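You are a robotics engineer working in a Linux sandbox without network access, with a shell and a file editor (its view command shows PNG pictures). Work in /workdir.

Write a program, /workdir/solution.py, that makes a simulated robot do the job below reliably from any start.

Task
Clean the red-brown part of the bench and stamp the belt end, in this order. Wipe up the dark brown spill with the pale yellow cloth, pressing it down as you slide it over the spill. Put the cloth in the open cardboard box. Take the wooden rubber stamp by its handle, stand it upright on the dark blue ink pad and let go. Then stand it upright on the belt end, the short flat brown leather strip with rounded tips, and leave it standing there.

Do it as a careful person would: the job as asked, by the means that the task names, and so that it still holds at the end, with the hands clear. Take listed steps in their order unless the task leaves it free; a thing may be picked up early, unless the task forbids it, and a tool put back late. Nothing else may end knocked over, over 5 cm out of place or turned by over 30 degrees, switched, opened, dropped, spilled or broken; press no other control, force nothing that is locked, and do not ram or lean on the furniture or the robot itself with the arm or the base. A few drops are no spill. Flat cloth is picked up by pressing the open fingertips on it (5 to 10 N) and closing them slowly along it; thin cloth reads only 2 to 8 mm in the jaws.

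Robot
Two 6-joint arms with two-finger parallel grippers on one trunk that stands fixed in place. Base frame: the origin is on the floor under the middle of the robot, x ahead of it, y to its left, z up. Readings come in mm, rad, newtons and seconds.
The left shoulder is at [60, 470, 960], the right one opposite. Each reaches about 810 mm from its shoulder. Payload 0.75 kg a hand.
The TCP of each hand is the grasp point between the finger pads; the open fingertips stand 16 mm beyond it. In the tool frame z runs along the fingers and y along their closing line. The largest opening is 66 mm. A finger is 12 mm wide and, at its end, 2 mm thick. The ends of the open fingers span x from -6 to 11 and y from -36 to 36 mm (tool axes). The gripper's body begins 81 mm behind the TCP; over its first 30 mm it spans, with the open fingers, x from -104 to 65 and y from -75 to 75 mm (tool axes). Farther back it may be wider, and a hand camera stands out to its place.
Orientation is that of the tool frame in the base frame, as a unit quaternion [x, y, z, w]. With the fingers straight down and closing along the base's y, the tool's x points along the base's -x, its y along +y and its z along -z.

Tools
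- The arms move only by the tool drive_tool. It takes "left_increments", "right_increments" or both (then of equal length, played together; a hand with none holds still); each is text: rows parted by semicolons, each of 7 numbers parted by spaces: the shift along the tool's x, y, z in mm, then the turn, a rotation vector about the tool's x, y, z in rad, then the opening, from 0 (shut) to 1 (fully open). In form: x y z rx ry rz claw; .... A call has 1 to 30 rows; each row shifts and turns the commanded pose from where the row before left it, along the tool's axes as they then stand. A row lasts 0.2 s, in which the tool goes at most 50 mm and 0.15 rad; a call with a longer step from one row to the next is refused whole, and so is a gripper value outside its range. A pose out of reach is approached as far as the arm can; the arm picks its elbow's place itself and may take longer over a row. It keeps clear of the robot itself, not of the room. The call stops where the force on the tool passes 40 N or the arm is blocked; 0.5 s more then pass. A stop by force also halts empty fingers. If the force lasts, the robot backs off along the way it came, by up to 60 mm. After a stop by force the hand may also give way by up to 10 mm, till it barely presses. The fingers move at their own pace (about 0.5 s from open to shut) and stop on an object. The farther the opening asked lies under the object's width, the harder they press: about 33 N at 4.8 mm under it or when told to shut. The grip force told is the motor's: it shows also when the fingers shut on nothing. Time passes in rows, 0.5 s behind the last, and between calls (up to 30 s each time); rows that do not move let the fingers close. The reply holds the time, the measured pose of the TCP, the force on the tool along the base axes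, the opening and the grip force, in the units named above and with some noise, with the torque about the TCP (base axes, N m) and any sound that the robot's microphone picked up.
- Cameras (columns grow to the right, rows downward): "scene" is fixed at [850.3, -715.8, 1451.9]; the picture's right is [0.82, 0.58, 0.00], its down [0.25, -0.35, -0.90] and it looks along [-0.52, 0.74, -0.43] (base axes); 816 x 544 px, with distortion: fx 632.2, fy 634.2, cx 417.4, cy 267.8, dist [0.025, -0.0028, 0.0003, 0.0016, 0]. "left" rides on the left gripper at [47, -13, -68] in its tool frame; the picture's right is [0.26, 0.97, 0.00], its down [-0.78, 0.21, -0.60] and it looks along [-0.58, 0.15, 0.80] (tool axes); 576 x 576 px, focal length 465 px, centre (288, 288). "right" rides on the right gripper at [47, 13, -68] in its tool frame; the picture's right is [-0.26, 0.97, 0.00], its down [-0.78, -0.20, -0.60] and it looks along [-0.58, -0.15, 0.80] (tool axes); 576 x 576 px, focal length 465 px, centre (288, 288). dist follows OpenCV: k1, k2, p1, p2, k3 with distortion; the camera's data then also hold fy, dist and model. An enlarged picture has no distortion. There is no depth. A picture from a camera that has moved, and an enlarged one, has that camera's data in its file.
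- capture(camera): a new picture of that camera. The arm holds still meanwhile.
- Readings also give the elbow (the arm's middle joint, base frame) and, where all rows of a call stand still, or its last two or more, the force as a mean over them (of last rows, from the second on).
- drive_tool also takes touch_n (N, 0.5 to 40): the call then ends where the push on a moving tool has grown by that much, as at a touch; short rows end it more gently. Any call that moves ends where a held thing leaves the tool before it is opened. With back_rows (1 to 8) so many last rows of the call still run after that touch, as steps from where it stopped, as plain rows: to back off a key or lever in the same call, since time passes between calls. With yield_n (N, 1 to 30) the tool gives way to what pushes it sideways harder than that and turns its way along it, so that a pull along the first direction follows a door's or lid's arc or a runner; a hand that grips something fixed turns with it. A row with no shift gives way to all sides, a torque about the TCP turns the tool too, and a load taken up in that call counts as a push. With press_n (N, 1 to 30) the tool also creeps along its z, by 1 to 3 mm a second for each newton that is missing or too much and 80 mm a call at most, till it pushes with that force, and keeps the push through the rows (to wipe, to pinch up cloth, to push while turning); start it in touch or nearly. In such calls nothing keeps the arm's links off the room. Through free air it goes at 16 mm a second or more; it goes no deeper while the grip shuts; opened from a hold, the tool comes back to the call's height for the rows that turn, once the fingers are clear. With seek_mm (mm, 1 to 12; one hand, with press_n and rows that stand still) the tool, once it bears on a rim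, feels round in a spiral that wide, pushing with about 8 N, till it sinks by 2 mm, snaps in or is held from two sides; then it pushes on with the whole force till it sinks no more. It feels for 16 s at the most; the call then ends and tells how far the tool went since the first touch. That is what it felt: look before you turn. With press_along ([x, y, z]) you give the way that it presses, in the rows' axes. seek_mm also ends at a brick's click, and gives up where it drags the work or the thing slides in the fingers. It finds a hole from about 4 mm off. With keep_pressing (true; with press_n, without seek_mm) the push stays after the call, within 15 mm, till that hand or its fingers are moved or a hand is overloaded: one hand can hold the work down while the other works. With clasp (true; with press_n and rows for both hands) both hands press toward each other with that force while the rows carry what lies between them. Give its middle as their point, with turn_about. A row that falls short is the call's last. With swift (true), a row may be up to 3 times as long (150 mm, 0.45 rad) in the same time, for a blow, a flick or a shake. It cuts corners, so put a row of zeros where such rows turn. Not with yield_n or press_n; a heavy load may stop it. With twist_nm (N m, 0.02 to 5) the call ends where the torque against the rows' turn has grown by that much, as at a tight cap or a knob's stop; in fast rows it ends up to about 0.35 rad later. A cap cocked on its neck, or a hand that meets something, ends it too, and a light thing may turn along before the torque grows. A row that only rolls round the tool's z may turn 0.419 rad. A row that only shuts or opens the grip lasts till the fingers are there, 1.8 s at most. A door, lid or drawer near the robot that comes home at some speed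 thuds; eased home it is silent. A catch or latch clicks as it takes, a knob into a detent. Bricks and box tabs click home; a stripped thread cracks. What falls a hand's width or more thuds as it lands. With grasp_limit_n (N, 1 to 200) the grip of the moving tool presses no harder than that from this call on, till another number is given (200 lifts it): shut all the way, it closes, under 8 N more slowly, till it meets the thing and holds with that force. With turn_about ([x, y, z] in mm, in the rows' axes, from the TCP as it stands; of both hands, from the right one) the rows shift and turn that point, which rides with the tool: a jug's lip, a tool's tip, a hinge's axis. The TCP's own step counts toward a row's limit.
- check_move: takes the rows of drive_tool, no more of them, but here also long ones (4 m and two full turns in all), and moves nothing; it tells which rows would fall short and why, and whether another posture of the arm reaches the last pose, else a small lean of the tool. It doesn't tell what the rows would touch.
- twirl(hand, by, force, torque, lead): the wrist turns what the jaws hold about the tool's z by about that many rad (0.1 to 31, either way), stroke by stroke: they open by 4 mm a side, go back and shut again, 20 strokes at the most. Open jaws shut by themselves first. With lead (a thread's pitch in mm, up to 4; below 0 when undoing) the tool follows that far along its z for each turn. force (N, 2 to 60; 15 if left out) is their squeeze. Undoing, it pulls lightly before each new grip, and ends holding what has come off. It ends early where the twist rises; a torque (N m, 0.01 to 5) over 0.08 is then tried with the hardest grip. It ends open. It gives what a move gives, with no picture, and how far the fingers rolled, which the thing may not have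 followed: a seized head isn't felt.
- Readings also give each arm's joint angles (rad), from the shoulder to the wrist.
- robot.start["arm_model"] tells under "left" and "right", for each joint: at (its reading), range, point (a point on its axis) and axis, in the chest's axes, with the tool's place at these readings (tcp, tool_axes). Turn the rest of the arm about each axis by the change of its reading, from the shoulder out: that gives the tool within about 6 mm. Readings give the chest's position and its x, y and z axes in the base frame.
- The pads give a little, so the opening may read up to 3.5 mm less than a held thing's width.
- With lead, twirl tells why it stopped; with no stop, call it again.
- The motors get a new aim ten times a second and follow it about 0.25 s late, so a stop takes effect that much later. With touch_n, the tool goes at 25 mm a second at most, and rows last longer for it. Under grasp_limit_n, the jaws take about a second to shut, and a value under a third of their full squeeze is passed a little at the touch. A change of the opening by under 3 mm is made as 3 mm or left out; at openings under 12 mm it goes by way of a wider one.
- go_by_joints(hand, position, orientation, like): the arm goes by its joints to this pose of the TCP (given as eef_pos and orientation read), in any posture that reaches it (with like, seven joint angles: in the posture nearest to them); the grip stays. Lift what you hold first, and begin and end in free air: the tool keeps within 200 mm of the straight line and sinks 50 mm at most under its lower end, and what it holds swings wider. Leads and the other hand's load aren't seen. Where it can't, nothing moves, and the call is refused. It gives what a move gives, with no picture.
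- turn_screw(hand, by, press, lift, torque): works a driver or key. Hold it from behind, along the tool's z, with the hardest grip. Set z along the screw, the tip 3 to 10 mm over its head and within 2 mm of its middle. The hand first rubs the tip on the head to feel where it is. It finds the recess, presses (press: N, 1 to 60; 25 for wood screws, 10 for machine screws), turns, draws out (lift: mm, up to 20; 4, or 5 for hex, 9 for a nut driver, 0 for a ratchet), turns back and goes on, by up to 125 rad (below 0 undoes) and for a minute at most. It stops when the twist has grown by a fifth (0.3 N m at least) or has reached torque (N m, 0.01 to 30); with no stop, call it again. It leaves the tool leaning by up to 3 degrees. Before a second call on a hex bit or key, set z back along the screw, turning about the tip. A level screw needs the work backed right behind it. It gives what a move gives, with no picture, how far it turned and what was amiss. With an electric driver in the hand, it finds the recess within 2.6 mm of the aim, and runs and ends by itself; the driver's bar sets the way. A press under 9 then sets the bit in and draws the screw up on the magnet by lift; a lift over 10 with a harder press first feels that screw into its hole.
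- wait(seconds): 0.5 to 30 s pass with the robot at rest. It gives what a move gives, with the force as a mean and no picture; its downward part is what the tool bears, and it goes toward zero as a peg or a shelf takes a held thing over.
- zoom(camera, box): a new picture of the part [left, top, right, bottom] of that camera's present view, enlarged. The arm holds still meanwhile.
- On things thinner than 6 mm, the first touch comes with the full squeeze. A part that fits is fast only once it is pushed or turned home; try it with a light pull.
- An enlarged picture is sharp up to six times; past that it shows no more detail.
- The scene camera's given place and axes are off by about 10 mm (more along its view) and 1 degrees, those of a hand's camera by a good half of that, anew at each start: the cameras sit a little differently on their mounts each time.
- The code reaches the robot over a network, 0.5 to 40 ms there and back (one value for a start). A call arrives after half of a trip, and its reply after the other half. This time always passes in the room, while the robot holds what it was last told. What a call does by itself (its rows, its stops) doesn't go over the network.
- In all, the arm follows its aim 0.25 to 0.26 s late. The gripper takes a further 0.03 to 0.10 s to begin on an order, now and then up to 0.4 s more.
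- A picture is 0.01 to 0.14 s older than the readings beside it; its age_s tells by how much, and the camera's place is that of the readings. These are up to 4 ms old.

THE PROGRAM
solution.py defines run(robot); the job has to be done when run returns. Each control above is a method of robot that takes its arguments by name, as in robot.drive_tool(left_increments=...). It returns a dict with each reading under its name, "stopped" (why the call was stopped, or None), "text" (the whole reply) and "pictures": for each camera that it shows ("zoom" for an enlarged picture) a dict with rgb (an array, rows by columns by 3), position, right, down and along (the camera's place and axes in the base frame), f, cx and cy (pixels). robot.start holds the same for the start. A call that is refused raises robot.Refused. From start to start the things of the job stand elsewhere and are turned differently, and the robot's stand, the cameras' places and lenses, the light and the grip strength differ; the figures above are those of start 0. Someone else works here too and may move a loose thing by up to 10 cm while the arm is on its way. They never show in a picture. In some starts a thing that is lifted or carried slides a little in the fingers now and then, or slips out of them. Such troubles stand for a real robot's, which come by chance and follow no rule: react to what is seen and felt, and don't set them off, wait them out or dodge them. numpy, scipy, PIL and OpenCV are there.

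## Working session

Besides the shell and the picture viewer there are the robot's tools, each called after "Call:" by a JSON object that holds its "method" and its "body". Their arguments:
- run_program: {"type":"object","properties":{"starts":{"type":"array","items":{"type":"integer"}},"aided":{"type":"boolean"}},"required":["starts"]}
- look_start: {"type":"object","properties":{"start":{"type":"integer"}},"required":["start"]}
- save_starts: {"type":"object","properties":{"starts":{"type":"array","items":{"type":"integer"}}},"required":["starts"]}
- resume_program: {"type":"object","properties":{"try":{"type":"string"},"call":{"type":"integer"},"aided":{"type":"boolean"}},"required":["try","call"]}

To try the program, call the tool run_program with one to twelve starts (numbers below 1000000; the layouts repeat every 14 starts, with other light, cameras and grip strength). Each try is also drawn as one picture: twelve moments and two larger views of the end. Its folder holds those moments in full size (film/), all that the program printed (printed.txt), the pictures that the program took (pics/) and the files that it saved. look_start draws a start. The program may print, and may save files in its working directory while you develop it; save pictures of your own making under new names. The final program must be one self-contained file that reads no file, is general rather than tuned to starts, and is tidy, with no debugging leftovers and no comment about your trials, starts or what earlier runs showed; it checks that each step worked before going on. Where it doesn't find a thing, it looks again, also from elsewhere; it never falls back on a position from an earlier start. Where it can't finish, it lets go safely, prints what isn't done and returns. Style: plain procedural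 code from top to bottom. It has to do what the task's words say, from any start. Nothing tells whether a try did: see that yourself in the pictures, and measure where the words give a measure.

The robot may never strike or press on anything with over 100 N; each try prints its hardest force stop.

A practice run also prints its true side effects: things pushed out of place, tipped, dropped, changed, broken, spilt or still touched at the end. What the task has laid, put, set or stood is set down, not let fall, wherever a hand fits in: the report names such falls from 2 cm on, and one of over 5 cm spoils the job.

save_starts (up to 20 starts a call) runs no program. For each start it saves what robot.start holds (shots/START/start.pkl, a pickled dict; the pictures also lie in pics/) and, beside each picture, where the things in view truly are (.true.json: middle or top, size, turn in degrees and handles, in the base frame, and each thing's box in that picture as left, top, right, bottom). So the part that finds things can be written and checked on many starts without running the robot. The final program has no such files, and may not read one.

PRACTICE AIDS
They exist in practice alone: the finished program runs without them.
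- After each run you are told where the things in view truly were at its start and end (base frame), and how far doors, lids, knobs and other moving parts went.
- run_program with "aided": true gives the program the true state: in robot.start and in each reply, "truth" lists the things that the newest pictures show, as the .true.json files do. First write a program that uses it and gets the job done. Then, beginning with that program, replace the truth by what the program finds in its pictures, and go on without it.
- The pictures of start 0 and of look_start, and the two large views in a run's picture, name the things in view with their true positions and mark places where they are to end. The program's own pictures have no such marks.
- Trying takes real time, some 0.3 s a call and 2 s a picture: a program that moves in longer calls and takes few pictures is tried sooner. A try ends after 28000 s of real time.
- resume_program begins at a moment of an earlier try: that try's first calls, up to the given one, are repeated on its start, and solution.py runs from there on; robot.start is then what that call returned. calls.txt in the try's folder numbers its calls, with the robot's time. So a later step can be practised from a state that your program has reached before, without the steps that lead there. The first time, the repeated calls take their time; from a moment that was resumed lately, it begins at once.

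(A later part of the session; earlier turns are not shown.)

View /workdir/dev/a.jpg

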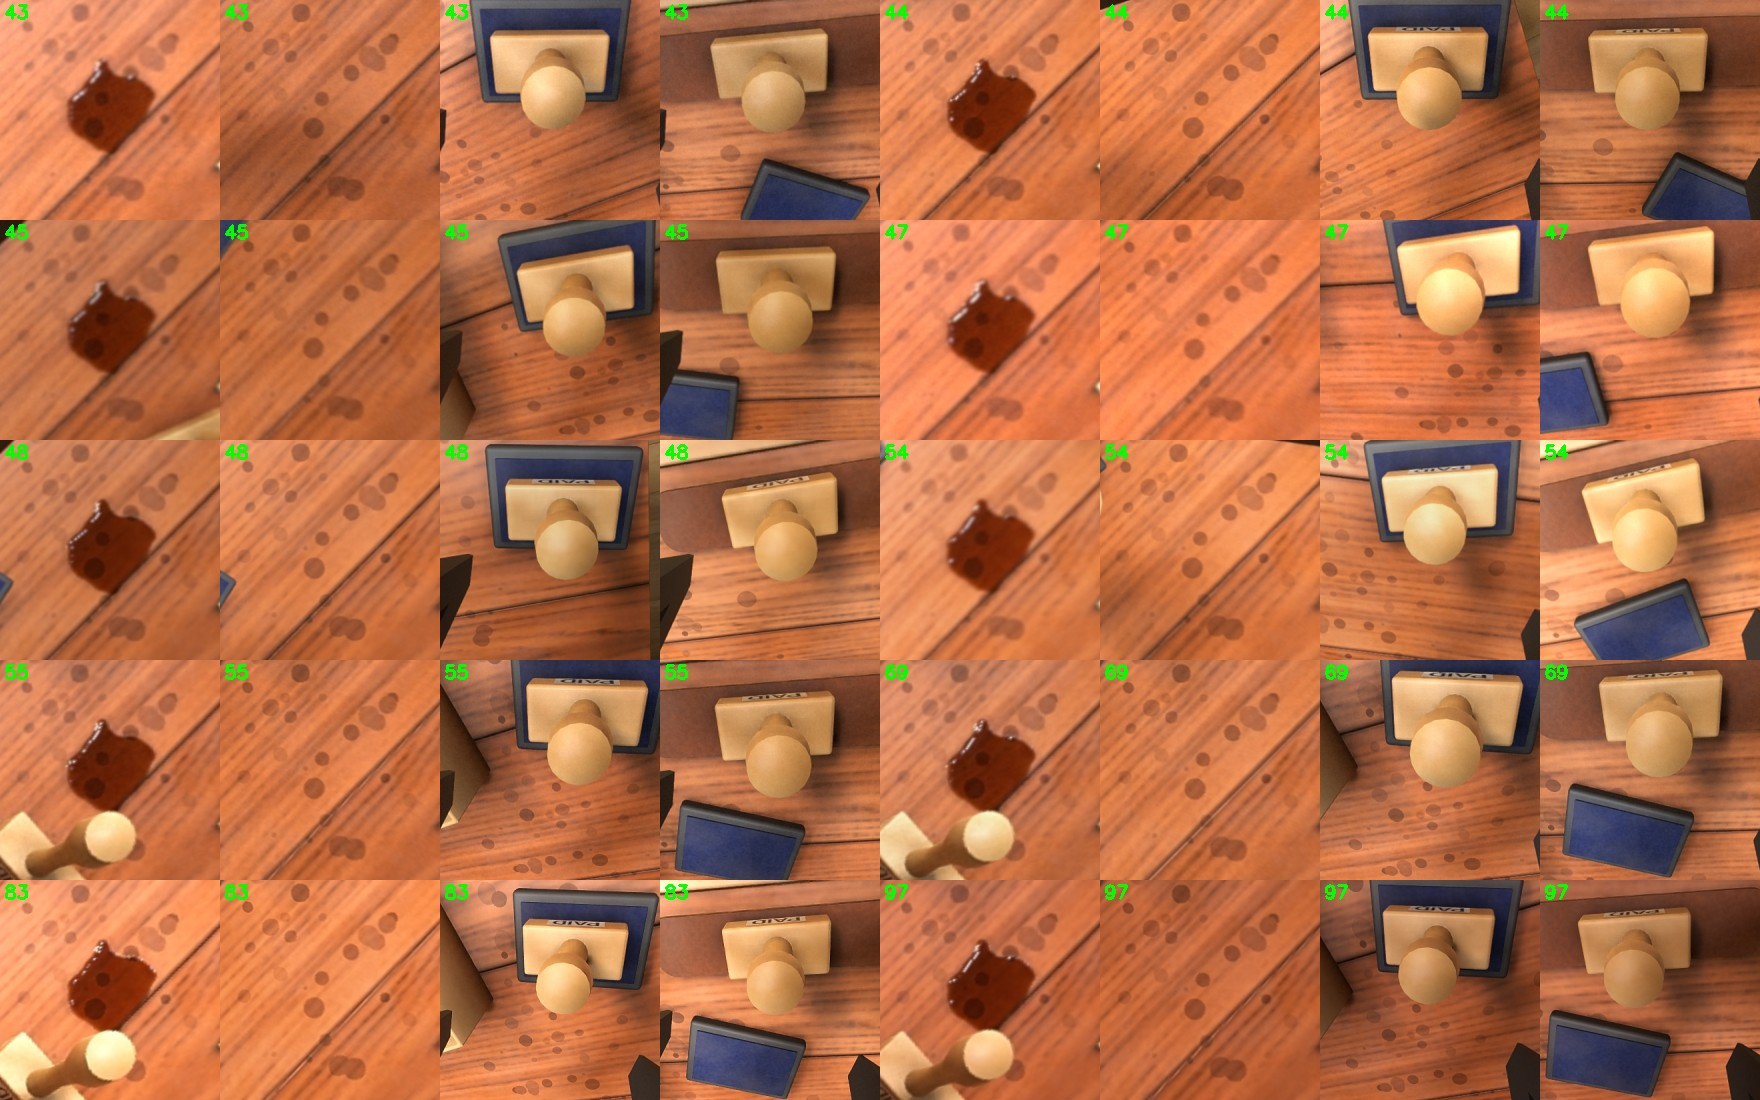

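```bash
cd /workdir/dev && ls && cat b.sh && wc -l p*.py logwrap*
```

```text
a.jpg
a.png
b.jpg
b.sh
ba.py
ba_003_start0.pkl
ba_003_start1.pkl
base.py
build.sh
cache
cal.pkl
chk.py
ed.py
exp1.py
exp2.py
exp3.py
exp4.py
exp5.py
kin.py
lay.py
logwrap.py
mkcal.py
o1.txt
o2.txt
off.py
old1
old2
ov0.jpg
ov12.jpg
ov16.jpg
ov4.jpg
ov8.jpg
p1_arm.py
p1_arm.v1
p2_cam.py
p2_cam.v1
p3_see.py
p3_see.v1
p4_look.py
p5_job.py
par.py
par_003_start0.pkl
par_003_start1.pkl
pics.py
pv.py
t1.py
t10.py
t11.py
t12.py
t13.py
t14.py
t15.py
t16.py
t17.py
t18.py
t19.py
t2.py
t20.py
t21.py
t22.py
t23.py
t3.py
t4.py
t5.py
t6.py
t7.py
t8.py
t9.py
tipfit.py
tipfit2.py
tipfit3.py
tipfit4.py
tips.pkl
tips3.pkl
tmp2.py
tmpk.py
util.py
v1.py
v2.py
v3.py
v4.py
cd /workdir/dev && ./build.sh p1_arm.py p2_cam.py p3_see.py p4_look.py p5_job.py logwrap.py
  221 p1_arm.py
  143 p2_cam.py
  297 p3_see.py
  183 p4_look.py
  419 p5_job.py
   43 par.py
   12 pics.py
   16 pv.py
   45 logwrap.py
 1379 total
```

```bash
cd /workdir/dev && cat p1_arm.py p2_cam.py
```

```text
"""Wipe up the spill, put the cloth in the box, ink the stamp and stand it on the belt end.

The left arm does the job. It first looks the bench over, and the wood grain and its own fingertips
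in those pictures tell it the errors of its joints, of its camera's mount and of the bench's height.
All poses below are in the base frame with these errors taken out; lengths are in mm, angles in rad.
"""
from contextlib import suppress
from itertools import product
from types import SimpleNamespace

import cv2
import numpy as np
from scipy.ndimage import gaussian_filter1d, median_filter
from scipy.optimize import least_squares
from scipy.spatial.distance import cdist
from scipy.spatial.transform import Rotation

UP = np.array([0.0, 0.0, 1.0])

# The arm.
JOINTS = [0, 1, 3, 4, 5, 6]                 # the six of the seven readings that move
OPENING = 66.0
TIP = 16.0                                  # from the TCP to the fingertips
HAND = 200.0                                # from the wrist to the TCP
EASY_STRETCH, FULL_STRETCH = 574.0, 592.0   # from the shoulder to the wrist
ELBOW_BENT = 0.3                            # the elbow joint stays above this
SAG = np.array([0.0, -0.020, -0.004, 0.0, -0.003, 0.0])           # a joint's aim less its angle
FRICTION = np.array([0.003, 0.017, 0.007, 0.004, 0.004, 0.003])   # how far a joint trails its aim
WIDTHS = {"cloth": (0.8, 16.0), "stamp": (11.0, 31.0)}            # what the jaws read on a thing


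class GiveUp(Exception):
    """A step can't be finished."""


class Slipped(GiveUp):
    """What the hand held has left it."""


def turn(vector):
    return cv2.Rodrigues(np.asarray(vector, float))[0]


def turn_between(a, b):
    """The rotation vector, in base axes, that turns the axes a into the axes b."""
    return Rotation.from_matrix(b @ a.T).as_rotvec()


def heading(angle):
    return np.array([np.cos(angle), np.sin(angle), 0.0])


def wrap(angle, period):
    return (angle + period / 2) % period - period / 2


# ---------------------------------------------------------------- the arm

def make_rig(robot):
    """All that the program knows about the robot and the bench."""
    model, chest = robot.start["arm_model"]["left"], np.array(robot.start["chest position"])
    axes = np.array(model["axis"])[JOINTS]
    points = np.array(model["point"])[JOINTS] + chest
    rig = SimpleNamespace(
        robot=robot, reading=robot.start, claw=1.0, trail=np.zeros(6), offsets=np.zeros(6),
        home=np.array(model["at"])[JOINTS], limits=np.array(model["range"])[JOINTS],
        axes=axes / np.linalg.norm(axes, axis=1, keepdims=True), points=points, shoulder=points[1],
        home_tcp=np.array(model["tcp"]) + chest,
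        home_axes=Rotation.from_matrix(np.array(model["tool_axes"]).T).as_matrix(),
        bench=BENCH_GUESS, wood=None, scene=robot.start["pictures"]["scene"], things={},
        load=None, held=None, came_from=None)
    place, axes = camera_of(robot.start["pictures"]["left"])
    tcp, tool = forward(rig, read_joints(rig))[:2]
    rig.mount = rig.given_mount = (tool.T @ (place - tcp), tool.T @ axes)
    return rig


def forward(rig, joints):
    """The TCP, the tool's axes and the Jacobian at these joint angles."""
    rotation, shift, axes, points = np.eye(3), np.zeros(3), [], []
    for axis, point, angle in zip(rig.axes, rig.points, joints - rig.home):
        axes.append(rotation @ axis)
        points.append(rotation @ point + shift)
        step = turn(axis * angle)
        shift = shift + rotation @ (point - step @ point)
        rotation = rotation @ step
    tcp, axes = rotation @ rig.home_tcp + shift, np.array(axes)
    return tcp, rotation @ rig.home_axes, np.vstack([np.cross(axes, tcp - np.array(points)).T, axes.T])


def inverse(rig, tcp, tool, joints):
    """The joint angles near the given ones that reach the pose, or come nearest to it."""
    joints = np.array(joints, float)
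    for _ in range(40):
        at, axes, jacobian = forward(rig, joints)
        step = np.linalg.lstsq(jacobian, np.r_[tcp - at, turn_between(axes, tool)], rcond=None)[0]
        joints += step * min(1.0, 0.3 / (np.abs(step).max() + 1e-12))
        joints[2] = max(joints[2], ELBOW_BENT)
        if np.abs(step).max() < 1e-5:
            break
    return joints


def read_joints(rig):
    """The motors' angles, from the pose reading, which has more digits than theirs."""
    reading = rig.reading
    tool = Rotation.from_quat(reading["left_orientation"]).as_matrix()
    return inverse(rig, np.array(reading["left_eef_pos"]), tool, np.array(reading["left_joint angles"])[JOINTS])


def hand_pose(rig):
    return forward(rig, read_joints(rig) + rig.offsets)[:2]


def bearing(rig, point):
    return np.arctan2(point[1] - rig.shoulder[1], point[0] - rig.shoulder[0])


def tool_axes(rig, point, lean=0.0, roll=0.0):
    """Fingers down at the point, leaning away from the shoulder and rolled about themselves."""
    return turn(UP * bearing(rig, point)) @ turn([0, np.pi - lean, 0]) @ turn([0, 0, roll])


def stretch(rig, tcp, tool):
    return np.linalg.norm(tcp - HAND * tool[:, 2] - rig.shoulder)


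def in_reach(rig, tcp, tool):
    return stretch(rig, tcp, tool) <= EASY_STRETCH


def jaws_hold(rig, name):
    return WIDTHS[name][0] < rig.reading["left_width"] < WIDTHS[name][1]


def take_reading(rig, reading):
    """Keeps the reading, and notes where the load is if it has left the hand."""
    rig.reading = reading
    if rig.load and not jaws_hold(rig, rig.load):
        name, rig.load = rig.load, None
        rig.things[name].place = np.r_[hand_pose(rig)[0][:2], rig.bench]
        note("SLIPPED", name)
        raise Slipped(f"the {name} has slipped out of the hand")


def drive(rig, rows, **options):
    """Plays rows of shift, turn and opening; returns why they were stopped, or None."""
    for first in range(0, len(rows), 30):
        text = "; ".join(" ".join(f"{value:.5f}" for value in row) for row in rows[first:first + 30])
        reading = rig.robot.drive_tool(left_increments=text, **options)
        rig.claw = rows[first:first + 30][-1][6]
        if reading["stopped"]:
            rig.trail = -SAG
        take_reading(rig, reading)
        if reading["stopped"]:
            return reading["stopped"]
    return None


def work_claw(rig, openings, **options):
    return drive(rig, [[0] * 6 + [opening] for opening in openings], **options)


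def pressing(rig, force):
    """The options of a call that presses straight down."""
    tool = Rotation.from_quat(rig.reading["left_orientation"]).as_matrix()
    return {"press_n": force, "press_along": (tool.T @ -UP).tolist()}


def follow(rig, poses, step=30.0, **options):
    """Moves straight from pose to pose, aiming each joint ahead by as much as it trails."""
    start = joints = read_joints(rig)
    trail = rig.trail.copy()
    aims = [forward(rig, joints + SAG + trail)[:2]]
    at, axes = hand_pose(rig)
    for tcp, tool in poses:
        rotation = turn_between(axes, tool)
        count = int(np.ceil(max(np.linalg.norm(tcp - at) / step, np.linalg.norm(rotation) / 0.1, 1e-3)))
        for part in np.arange(1, count + 1) / count:
            ahead = inverse(rig, at + part * (tcp - at), turn(part * rotation) @ axes,
                            joints + rig.offsets) - rig.offsets
            friction = FRICTION * [1, np.linalg.norm((at + part * (tcp - at) - rig.shoulder)[:2]) / 440, 1, 1, 1, 1]
            trail = np.clip(trail + 12 * (ahead - joints), -friction, friction)
            joints = ahead
            aims.append(forward(rig, joints + SAG + trail)[:2])
        at, axes = tcp, tool
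    rows = []
    for (a, a_axes), (b, b_axes) in zip(aims, aims[1:]):
        shift, rotation = a_axes.T @ (b - a), a_axes.T @ turn_between(a_axes, b_axes)
        count = int(max(np.linalg.norm(shift) / 48, np.linalg.norm(rotation) / 0.14)) + 1
        for k in range(count):
            rows.append([*turn(-rotation * k / count) @ shift / count, *rotation / count, rig.claw])
    stopped = drive(rig, rows, **options)
    if not stopped:
        reached = read_joints(rig)
        short = np.where(np.abs(reached - start) < 0.002, joints - reached, 0.0)
        rig.trail = np.clip(trail + short, -friction, friction)
    return stopped


def go(rig, tcp, tool, step=30.0):
    """Moves through free air. The joints' friction alone can stop a call, above all with the arm stretched."""
    for stops in range(8):
        if not follow(rig, [(tcp, tool)], step):
            return
        if stops and stretch(rig, *hand_pose(rig)) < EASY_STRETCH - 15:
            break
        step = min(step, 8.0)
    raise GiveUp("the arm is held up on its way")


def move(rig, tcp, tool, within, step):
    """Goes to the pose and corrects till the hand is that near it, as far as the joints' friction allows."""
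    for _ in range(6):
        go(rig, tcp, tool, step)
        at, axes = hand_pose(rig)
        if np.linalg.norm(tcp - at) <= within and np.linalg.norm(turn_between(axes, tool)) < 0.012 * within:
            return
        step = min(step, 8.0)


# ---------------------------------------------------------------- pictures and calibration

BENCH_GUESS = 885.0
MAP_CORNER, MAP_SIZE = np.array([180.0, -280.0]), np.array([760.0, 860.0])   # what the arm can reach
TIP_CORNERS = np.array([[8.0, -33.2, TIP], [-1.7, -33.2, TIP], [8.0, 33.2, TIP], [-1.7, 33.2, TIP]])


def camera_of(picture):
    axes = np.array([picture["right"], picture["down"], picture["along"]], float).T
    return np.array(picture["position"], float), Rotation.from_matrix(axes).as_matrix()


def make_view(picture, place, axes):
    lens = np.array([[picture["f"], 0, picture["cx"] - 0.5], [0, picture["f"], picture["cy"] - 0.5], [0, 0, 1]])
    rgb = np.ascontiguousarray(picture["rgb"][:, :, :3])
    return SimpleNamespace(rgb=rgb, lens=lens, place=place, axes=axes, clear=np.ones(rgb.shape[:2], np.uint8))


def project(view, points):
    pixels = (points - view.place) @ view.axes @ view.lens.T
    return pixels[..., :2] / np.maximum(pixels[..., 2:], 1e-6)


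def cast(view, pixels, z):
    """Where the rays through the pixels meet the level plane at z."""
    rays = np.c_[pixels, np.ones(len(pixels))] @ np.linalg.inv(view.lens).T @ view.axes.T
    return view.place + rays * ((z - view.place[2]) / rays[:, 2:])


def from_above(view, image, z, scale, corner=MAP_CORNER, size=MAP_SIZE):
    """The image laid on the level plane at z, at scale mm a pixel; columns run along x, rows along y."""
    x, y, height = view.place
    to_pixels = view.lens @ view.axes.T @ [[scale, 0, corner[0] - x], [0, scale, corner[1] - y], [0, 0, z - height]]
    columns, rows = (size / scale).astype(int)
    laid = cv2.warpPerspective(image, to_pixels, (columns, rows), flags=cv2.INTER_LINEAR | cv2.WARP_INVERSE_MAP)
    laid[np.add.outer(to_pixels[2, 1] * np.arange(rows), to_pixels[2, 0] * np.arange(columns)) + to_pixels[2, 2] <= 0] = 0
    return laid


def disc(diameter):
    return cv2.getStructuringElement(cv2.MORPH_ELLIPSE, (int(diameter) | 1, int(diameter) | 1))


def find_grain(rig, view):
    """Marks the features of the red-brown wood in the view."""
    scale = 0.8
    rgb = from_above(view, view.rgb, rig.bench, scale).astype(np.float32) + 1
    wood = ((rgb[..., 0] > 60) & (rgb[..., 1] < 0.72 * rgb[..., 0])).astype(np.uint8)
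    wood = cv2.erode(cv2.morphologyEx(wood, cv2.MORPH_CLOSE, disc(7)), disc(11))
    grey = np.log(rgb[..., 0] + rgb[..., 1])
    grey = 128 + 600 * (cv2.GaussianBlur(grey, (0, 0), 0.8) - cv2.GaussianBlur(grey, (0, 0), 8))
    sift = cv2.SIFT_create(contrastThreshold=0.03, edgeThreshold=12)
    keys, view.marks = sift.detectAndCompute(np.clip(grey, 0, 255).astype(np.uint8), wood)
    view.spots = np.array([key.pt for key in keys]).reshape(-1, 2) * scale + MAP_CORNER
    view.pixels = project(view, np.c_[view.spots, np.full(len(keys), rig.bench)])


def match_grain(a, b):
    """The pixels of both views that show the same spots of the bench, or None."""
    if min(len(a.spots), len(b.spots)) < 20:
        return None
    near = (cdist(a.spots, b.spots) < 90).astype(np.uint8)
    found = cv2.BFMatcher().knnMatch(a.marks, b.marks, k=2, mask=near)
    pairs = np.array([(m[0].queryIdx, m[0].trainIdx) for m in found
                      if len(m) == 2 and m[0].distance < 0.8 * m[1].distance])
    if len(pairs) < 20:
        return None
    _, agree = cv2.findHomography(a.spots[pairs[:, 0]], b.spots[pairs[:, 1]], cv2.RANSAC, 1.0)
    if agree is None or agree.sum() < 20:
        return None
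    pairs = pairs[agree[:, 0] > 0]
    pairs = pairs[::len(pairs) // 80 + 1]
    return a.pixels[pairs[:, 0]], b.pixels[pairs[:, 1]]


def find_fingertips(views):
    """The four corners of the open fingers' tips; the fingers are dark in every view."""
    bright = cv2.GaussianBlur(np.max([view.rgb[..., 0] for view in views], axis=0), (0, 0), 0.7)
    level = (np.percentile(bright, 8) + np.percentile(bright, 60)) / 2
    dark = cv2.morphologyEx((bright < level).astype(np.uint8), cv2.MORPH_OPEN, disc(3))
    _, labels = cv2.connectedComponents(dark)
    corners = []
    for column, ways in ((2, [(1, -0.8), (1, 0.27)]), (-3, [(-0.45, -1), (-1, -0.15)])):
        along_edge = labels[:, column][labels[:, column] > 0]
        if not len(along_edge):
            return None
        finger = (labels == np.bincount(along_edge).argmax()).astype(np.uint8)
        outline = max(cv2.findContours(finger, cv2.RETR_EXTERNAL, cv2.CHAIN_APPROX_NONE)[0], key=len)[:, 0]
        for way in np.array(ways):
            out = outline @ way / np.linalg.norm(way)
            corners.append(outline[out > out.max() - 0.7].mean(axis=0))
            outline = outline[np.linalg.norm(outline - corners[-1], axis=1) < 90]
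    return np.array(corners)


def calibrate(rig, views):
    """Fits the joints' offsets, the camera's mount and the bench's height to the views; returns whether they fit."""
    for view in views:
        find_grain(rig, view)
    matches = [(a, b, match_grain(a, b)) for i, a in enumerate(views) for b in views[:i]]
    matches = [(a, b, *pixels) for a, b, pixels in matches if pixels]
    corners = find_fingertips(views)
    if len(matches) < 8 or corners is None:
        return False
    mount_place, mount_axes = rig.given_mount
    spread = np.r_[np.radians([0.01, 0.4, 0.5, 2, 2, 3]), 8, 8, 8, np.radians([0.5, 0.5, 0.5]), 30]

    def misfit(errors, tolerance):
        change = errors * spread
        rig.offsets, rig.bench = change[:6], BENCH_GUESS + change[12]
        rig.mount = (mount_place + change[6:9], turn(change[9:12]) @ mount_axes)
        for view in views:
            view.place, view.axes = hand_camera(rig, view.joints)
        in_tool = SimpleNamespace(lens=views[0].lens, place=rig.mount[0], axes=rig.mount[1])
        grain = np.vstack([project(b, cast(a, in_a, rig.bench)) - in_b for a, b, in_a, in_b in matches])
        grain /= (1 + (grain / tolerance) ** 2) ** 0.4
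        return np.r_[errors, (project(in_tool, TIP_CORNERS) - corners).ravel() / 0.7, grain.ravel() / 1.5]

    errors = np.zeros(13)
    for tolerance in (100.0, 1.0):
        errors = least_squares(misfit, errors, args=(tolerance,), max_nfev=12).x
    left_over = np.abs(misfit(errors, 1.0))
    if np.median(left_over[21:]) > 0.5 or left_over[13:21].max() > 10:
        rig.offsets, rig.bench, rig.mount = np.zeros(6), BENCH_GUESS, rig.given_mount
        return False
    rig.wood = np.median([a.rgb[row, column] for a, _, in_a, _ in matches for column, row in in_a.astype(int)], axis=0)
    return True


def hand_camera(rig, joints):
    tcp, tool = forward(rig, joints + rig.offsets)[:2]
    return tcp + tool @ rig.mount[0], tool @ rig.mount[1]


def hand_view(rig, picture):
    place, axes = camera_of(picture)
    tool = axes @ rig.given_mount[1].T
    joints = inverse(rig, place - tool @ rig.given_mount[0], tool, read_joints(rig))
    view = make_view(picture, *hand_camera(rig, joints))
    view.joints, view.width = joints, rig.reading["left_width"]
    return view
```

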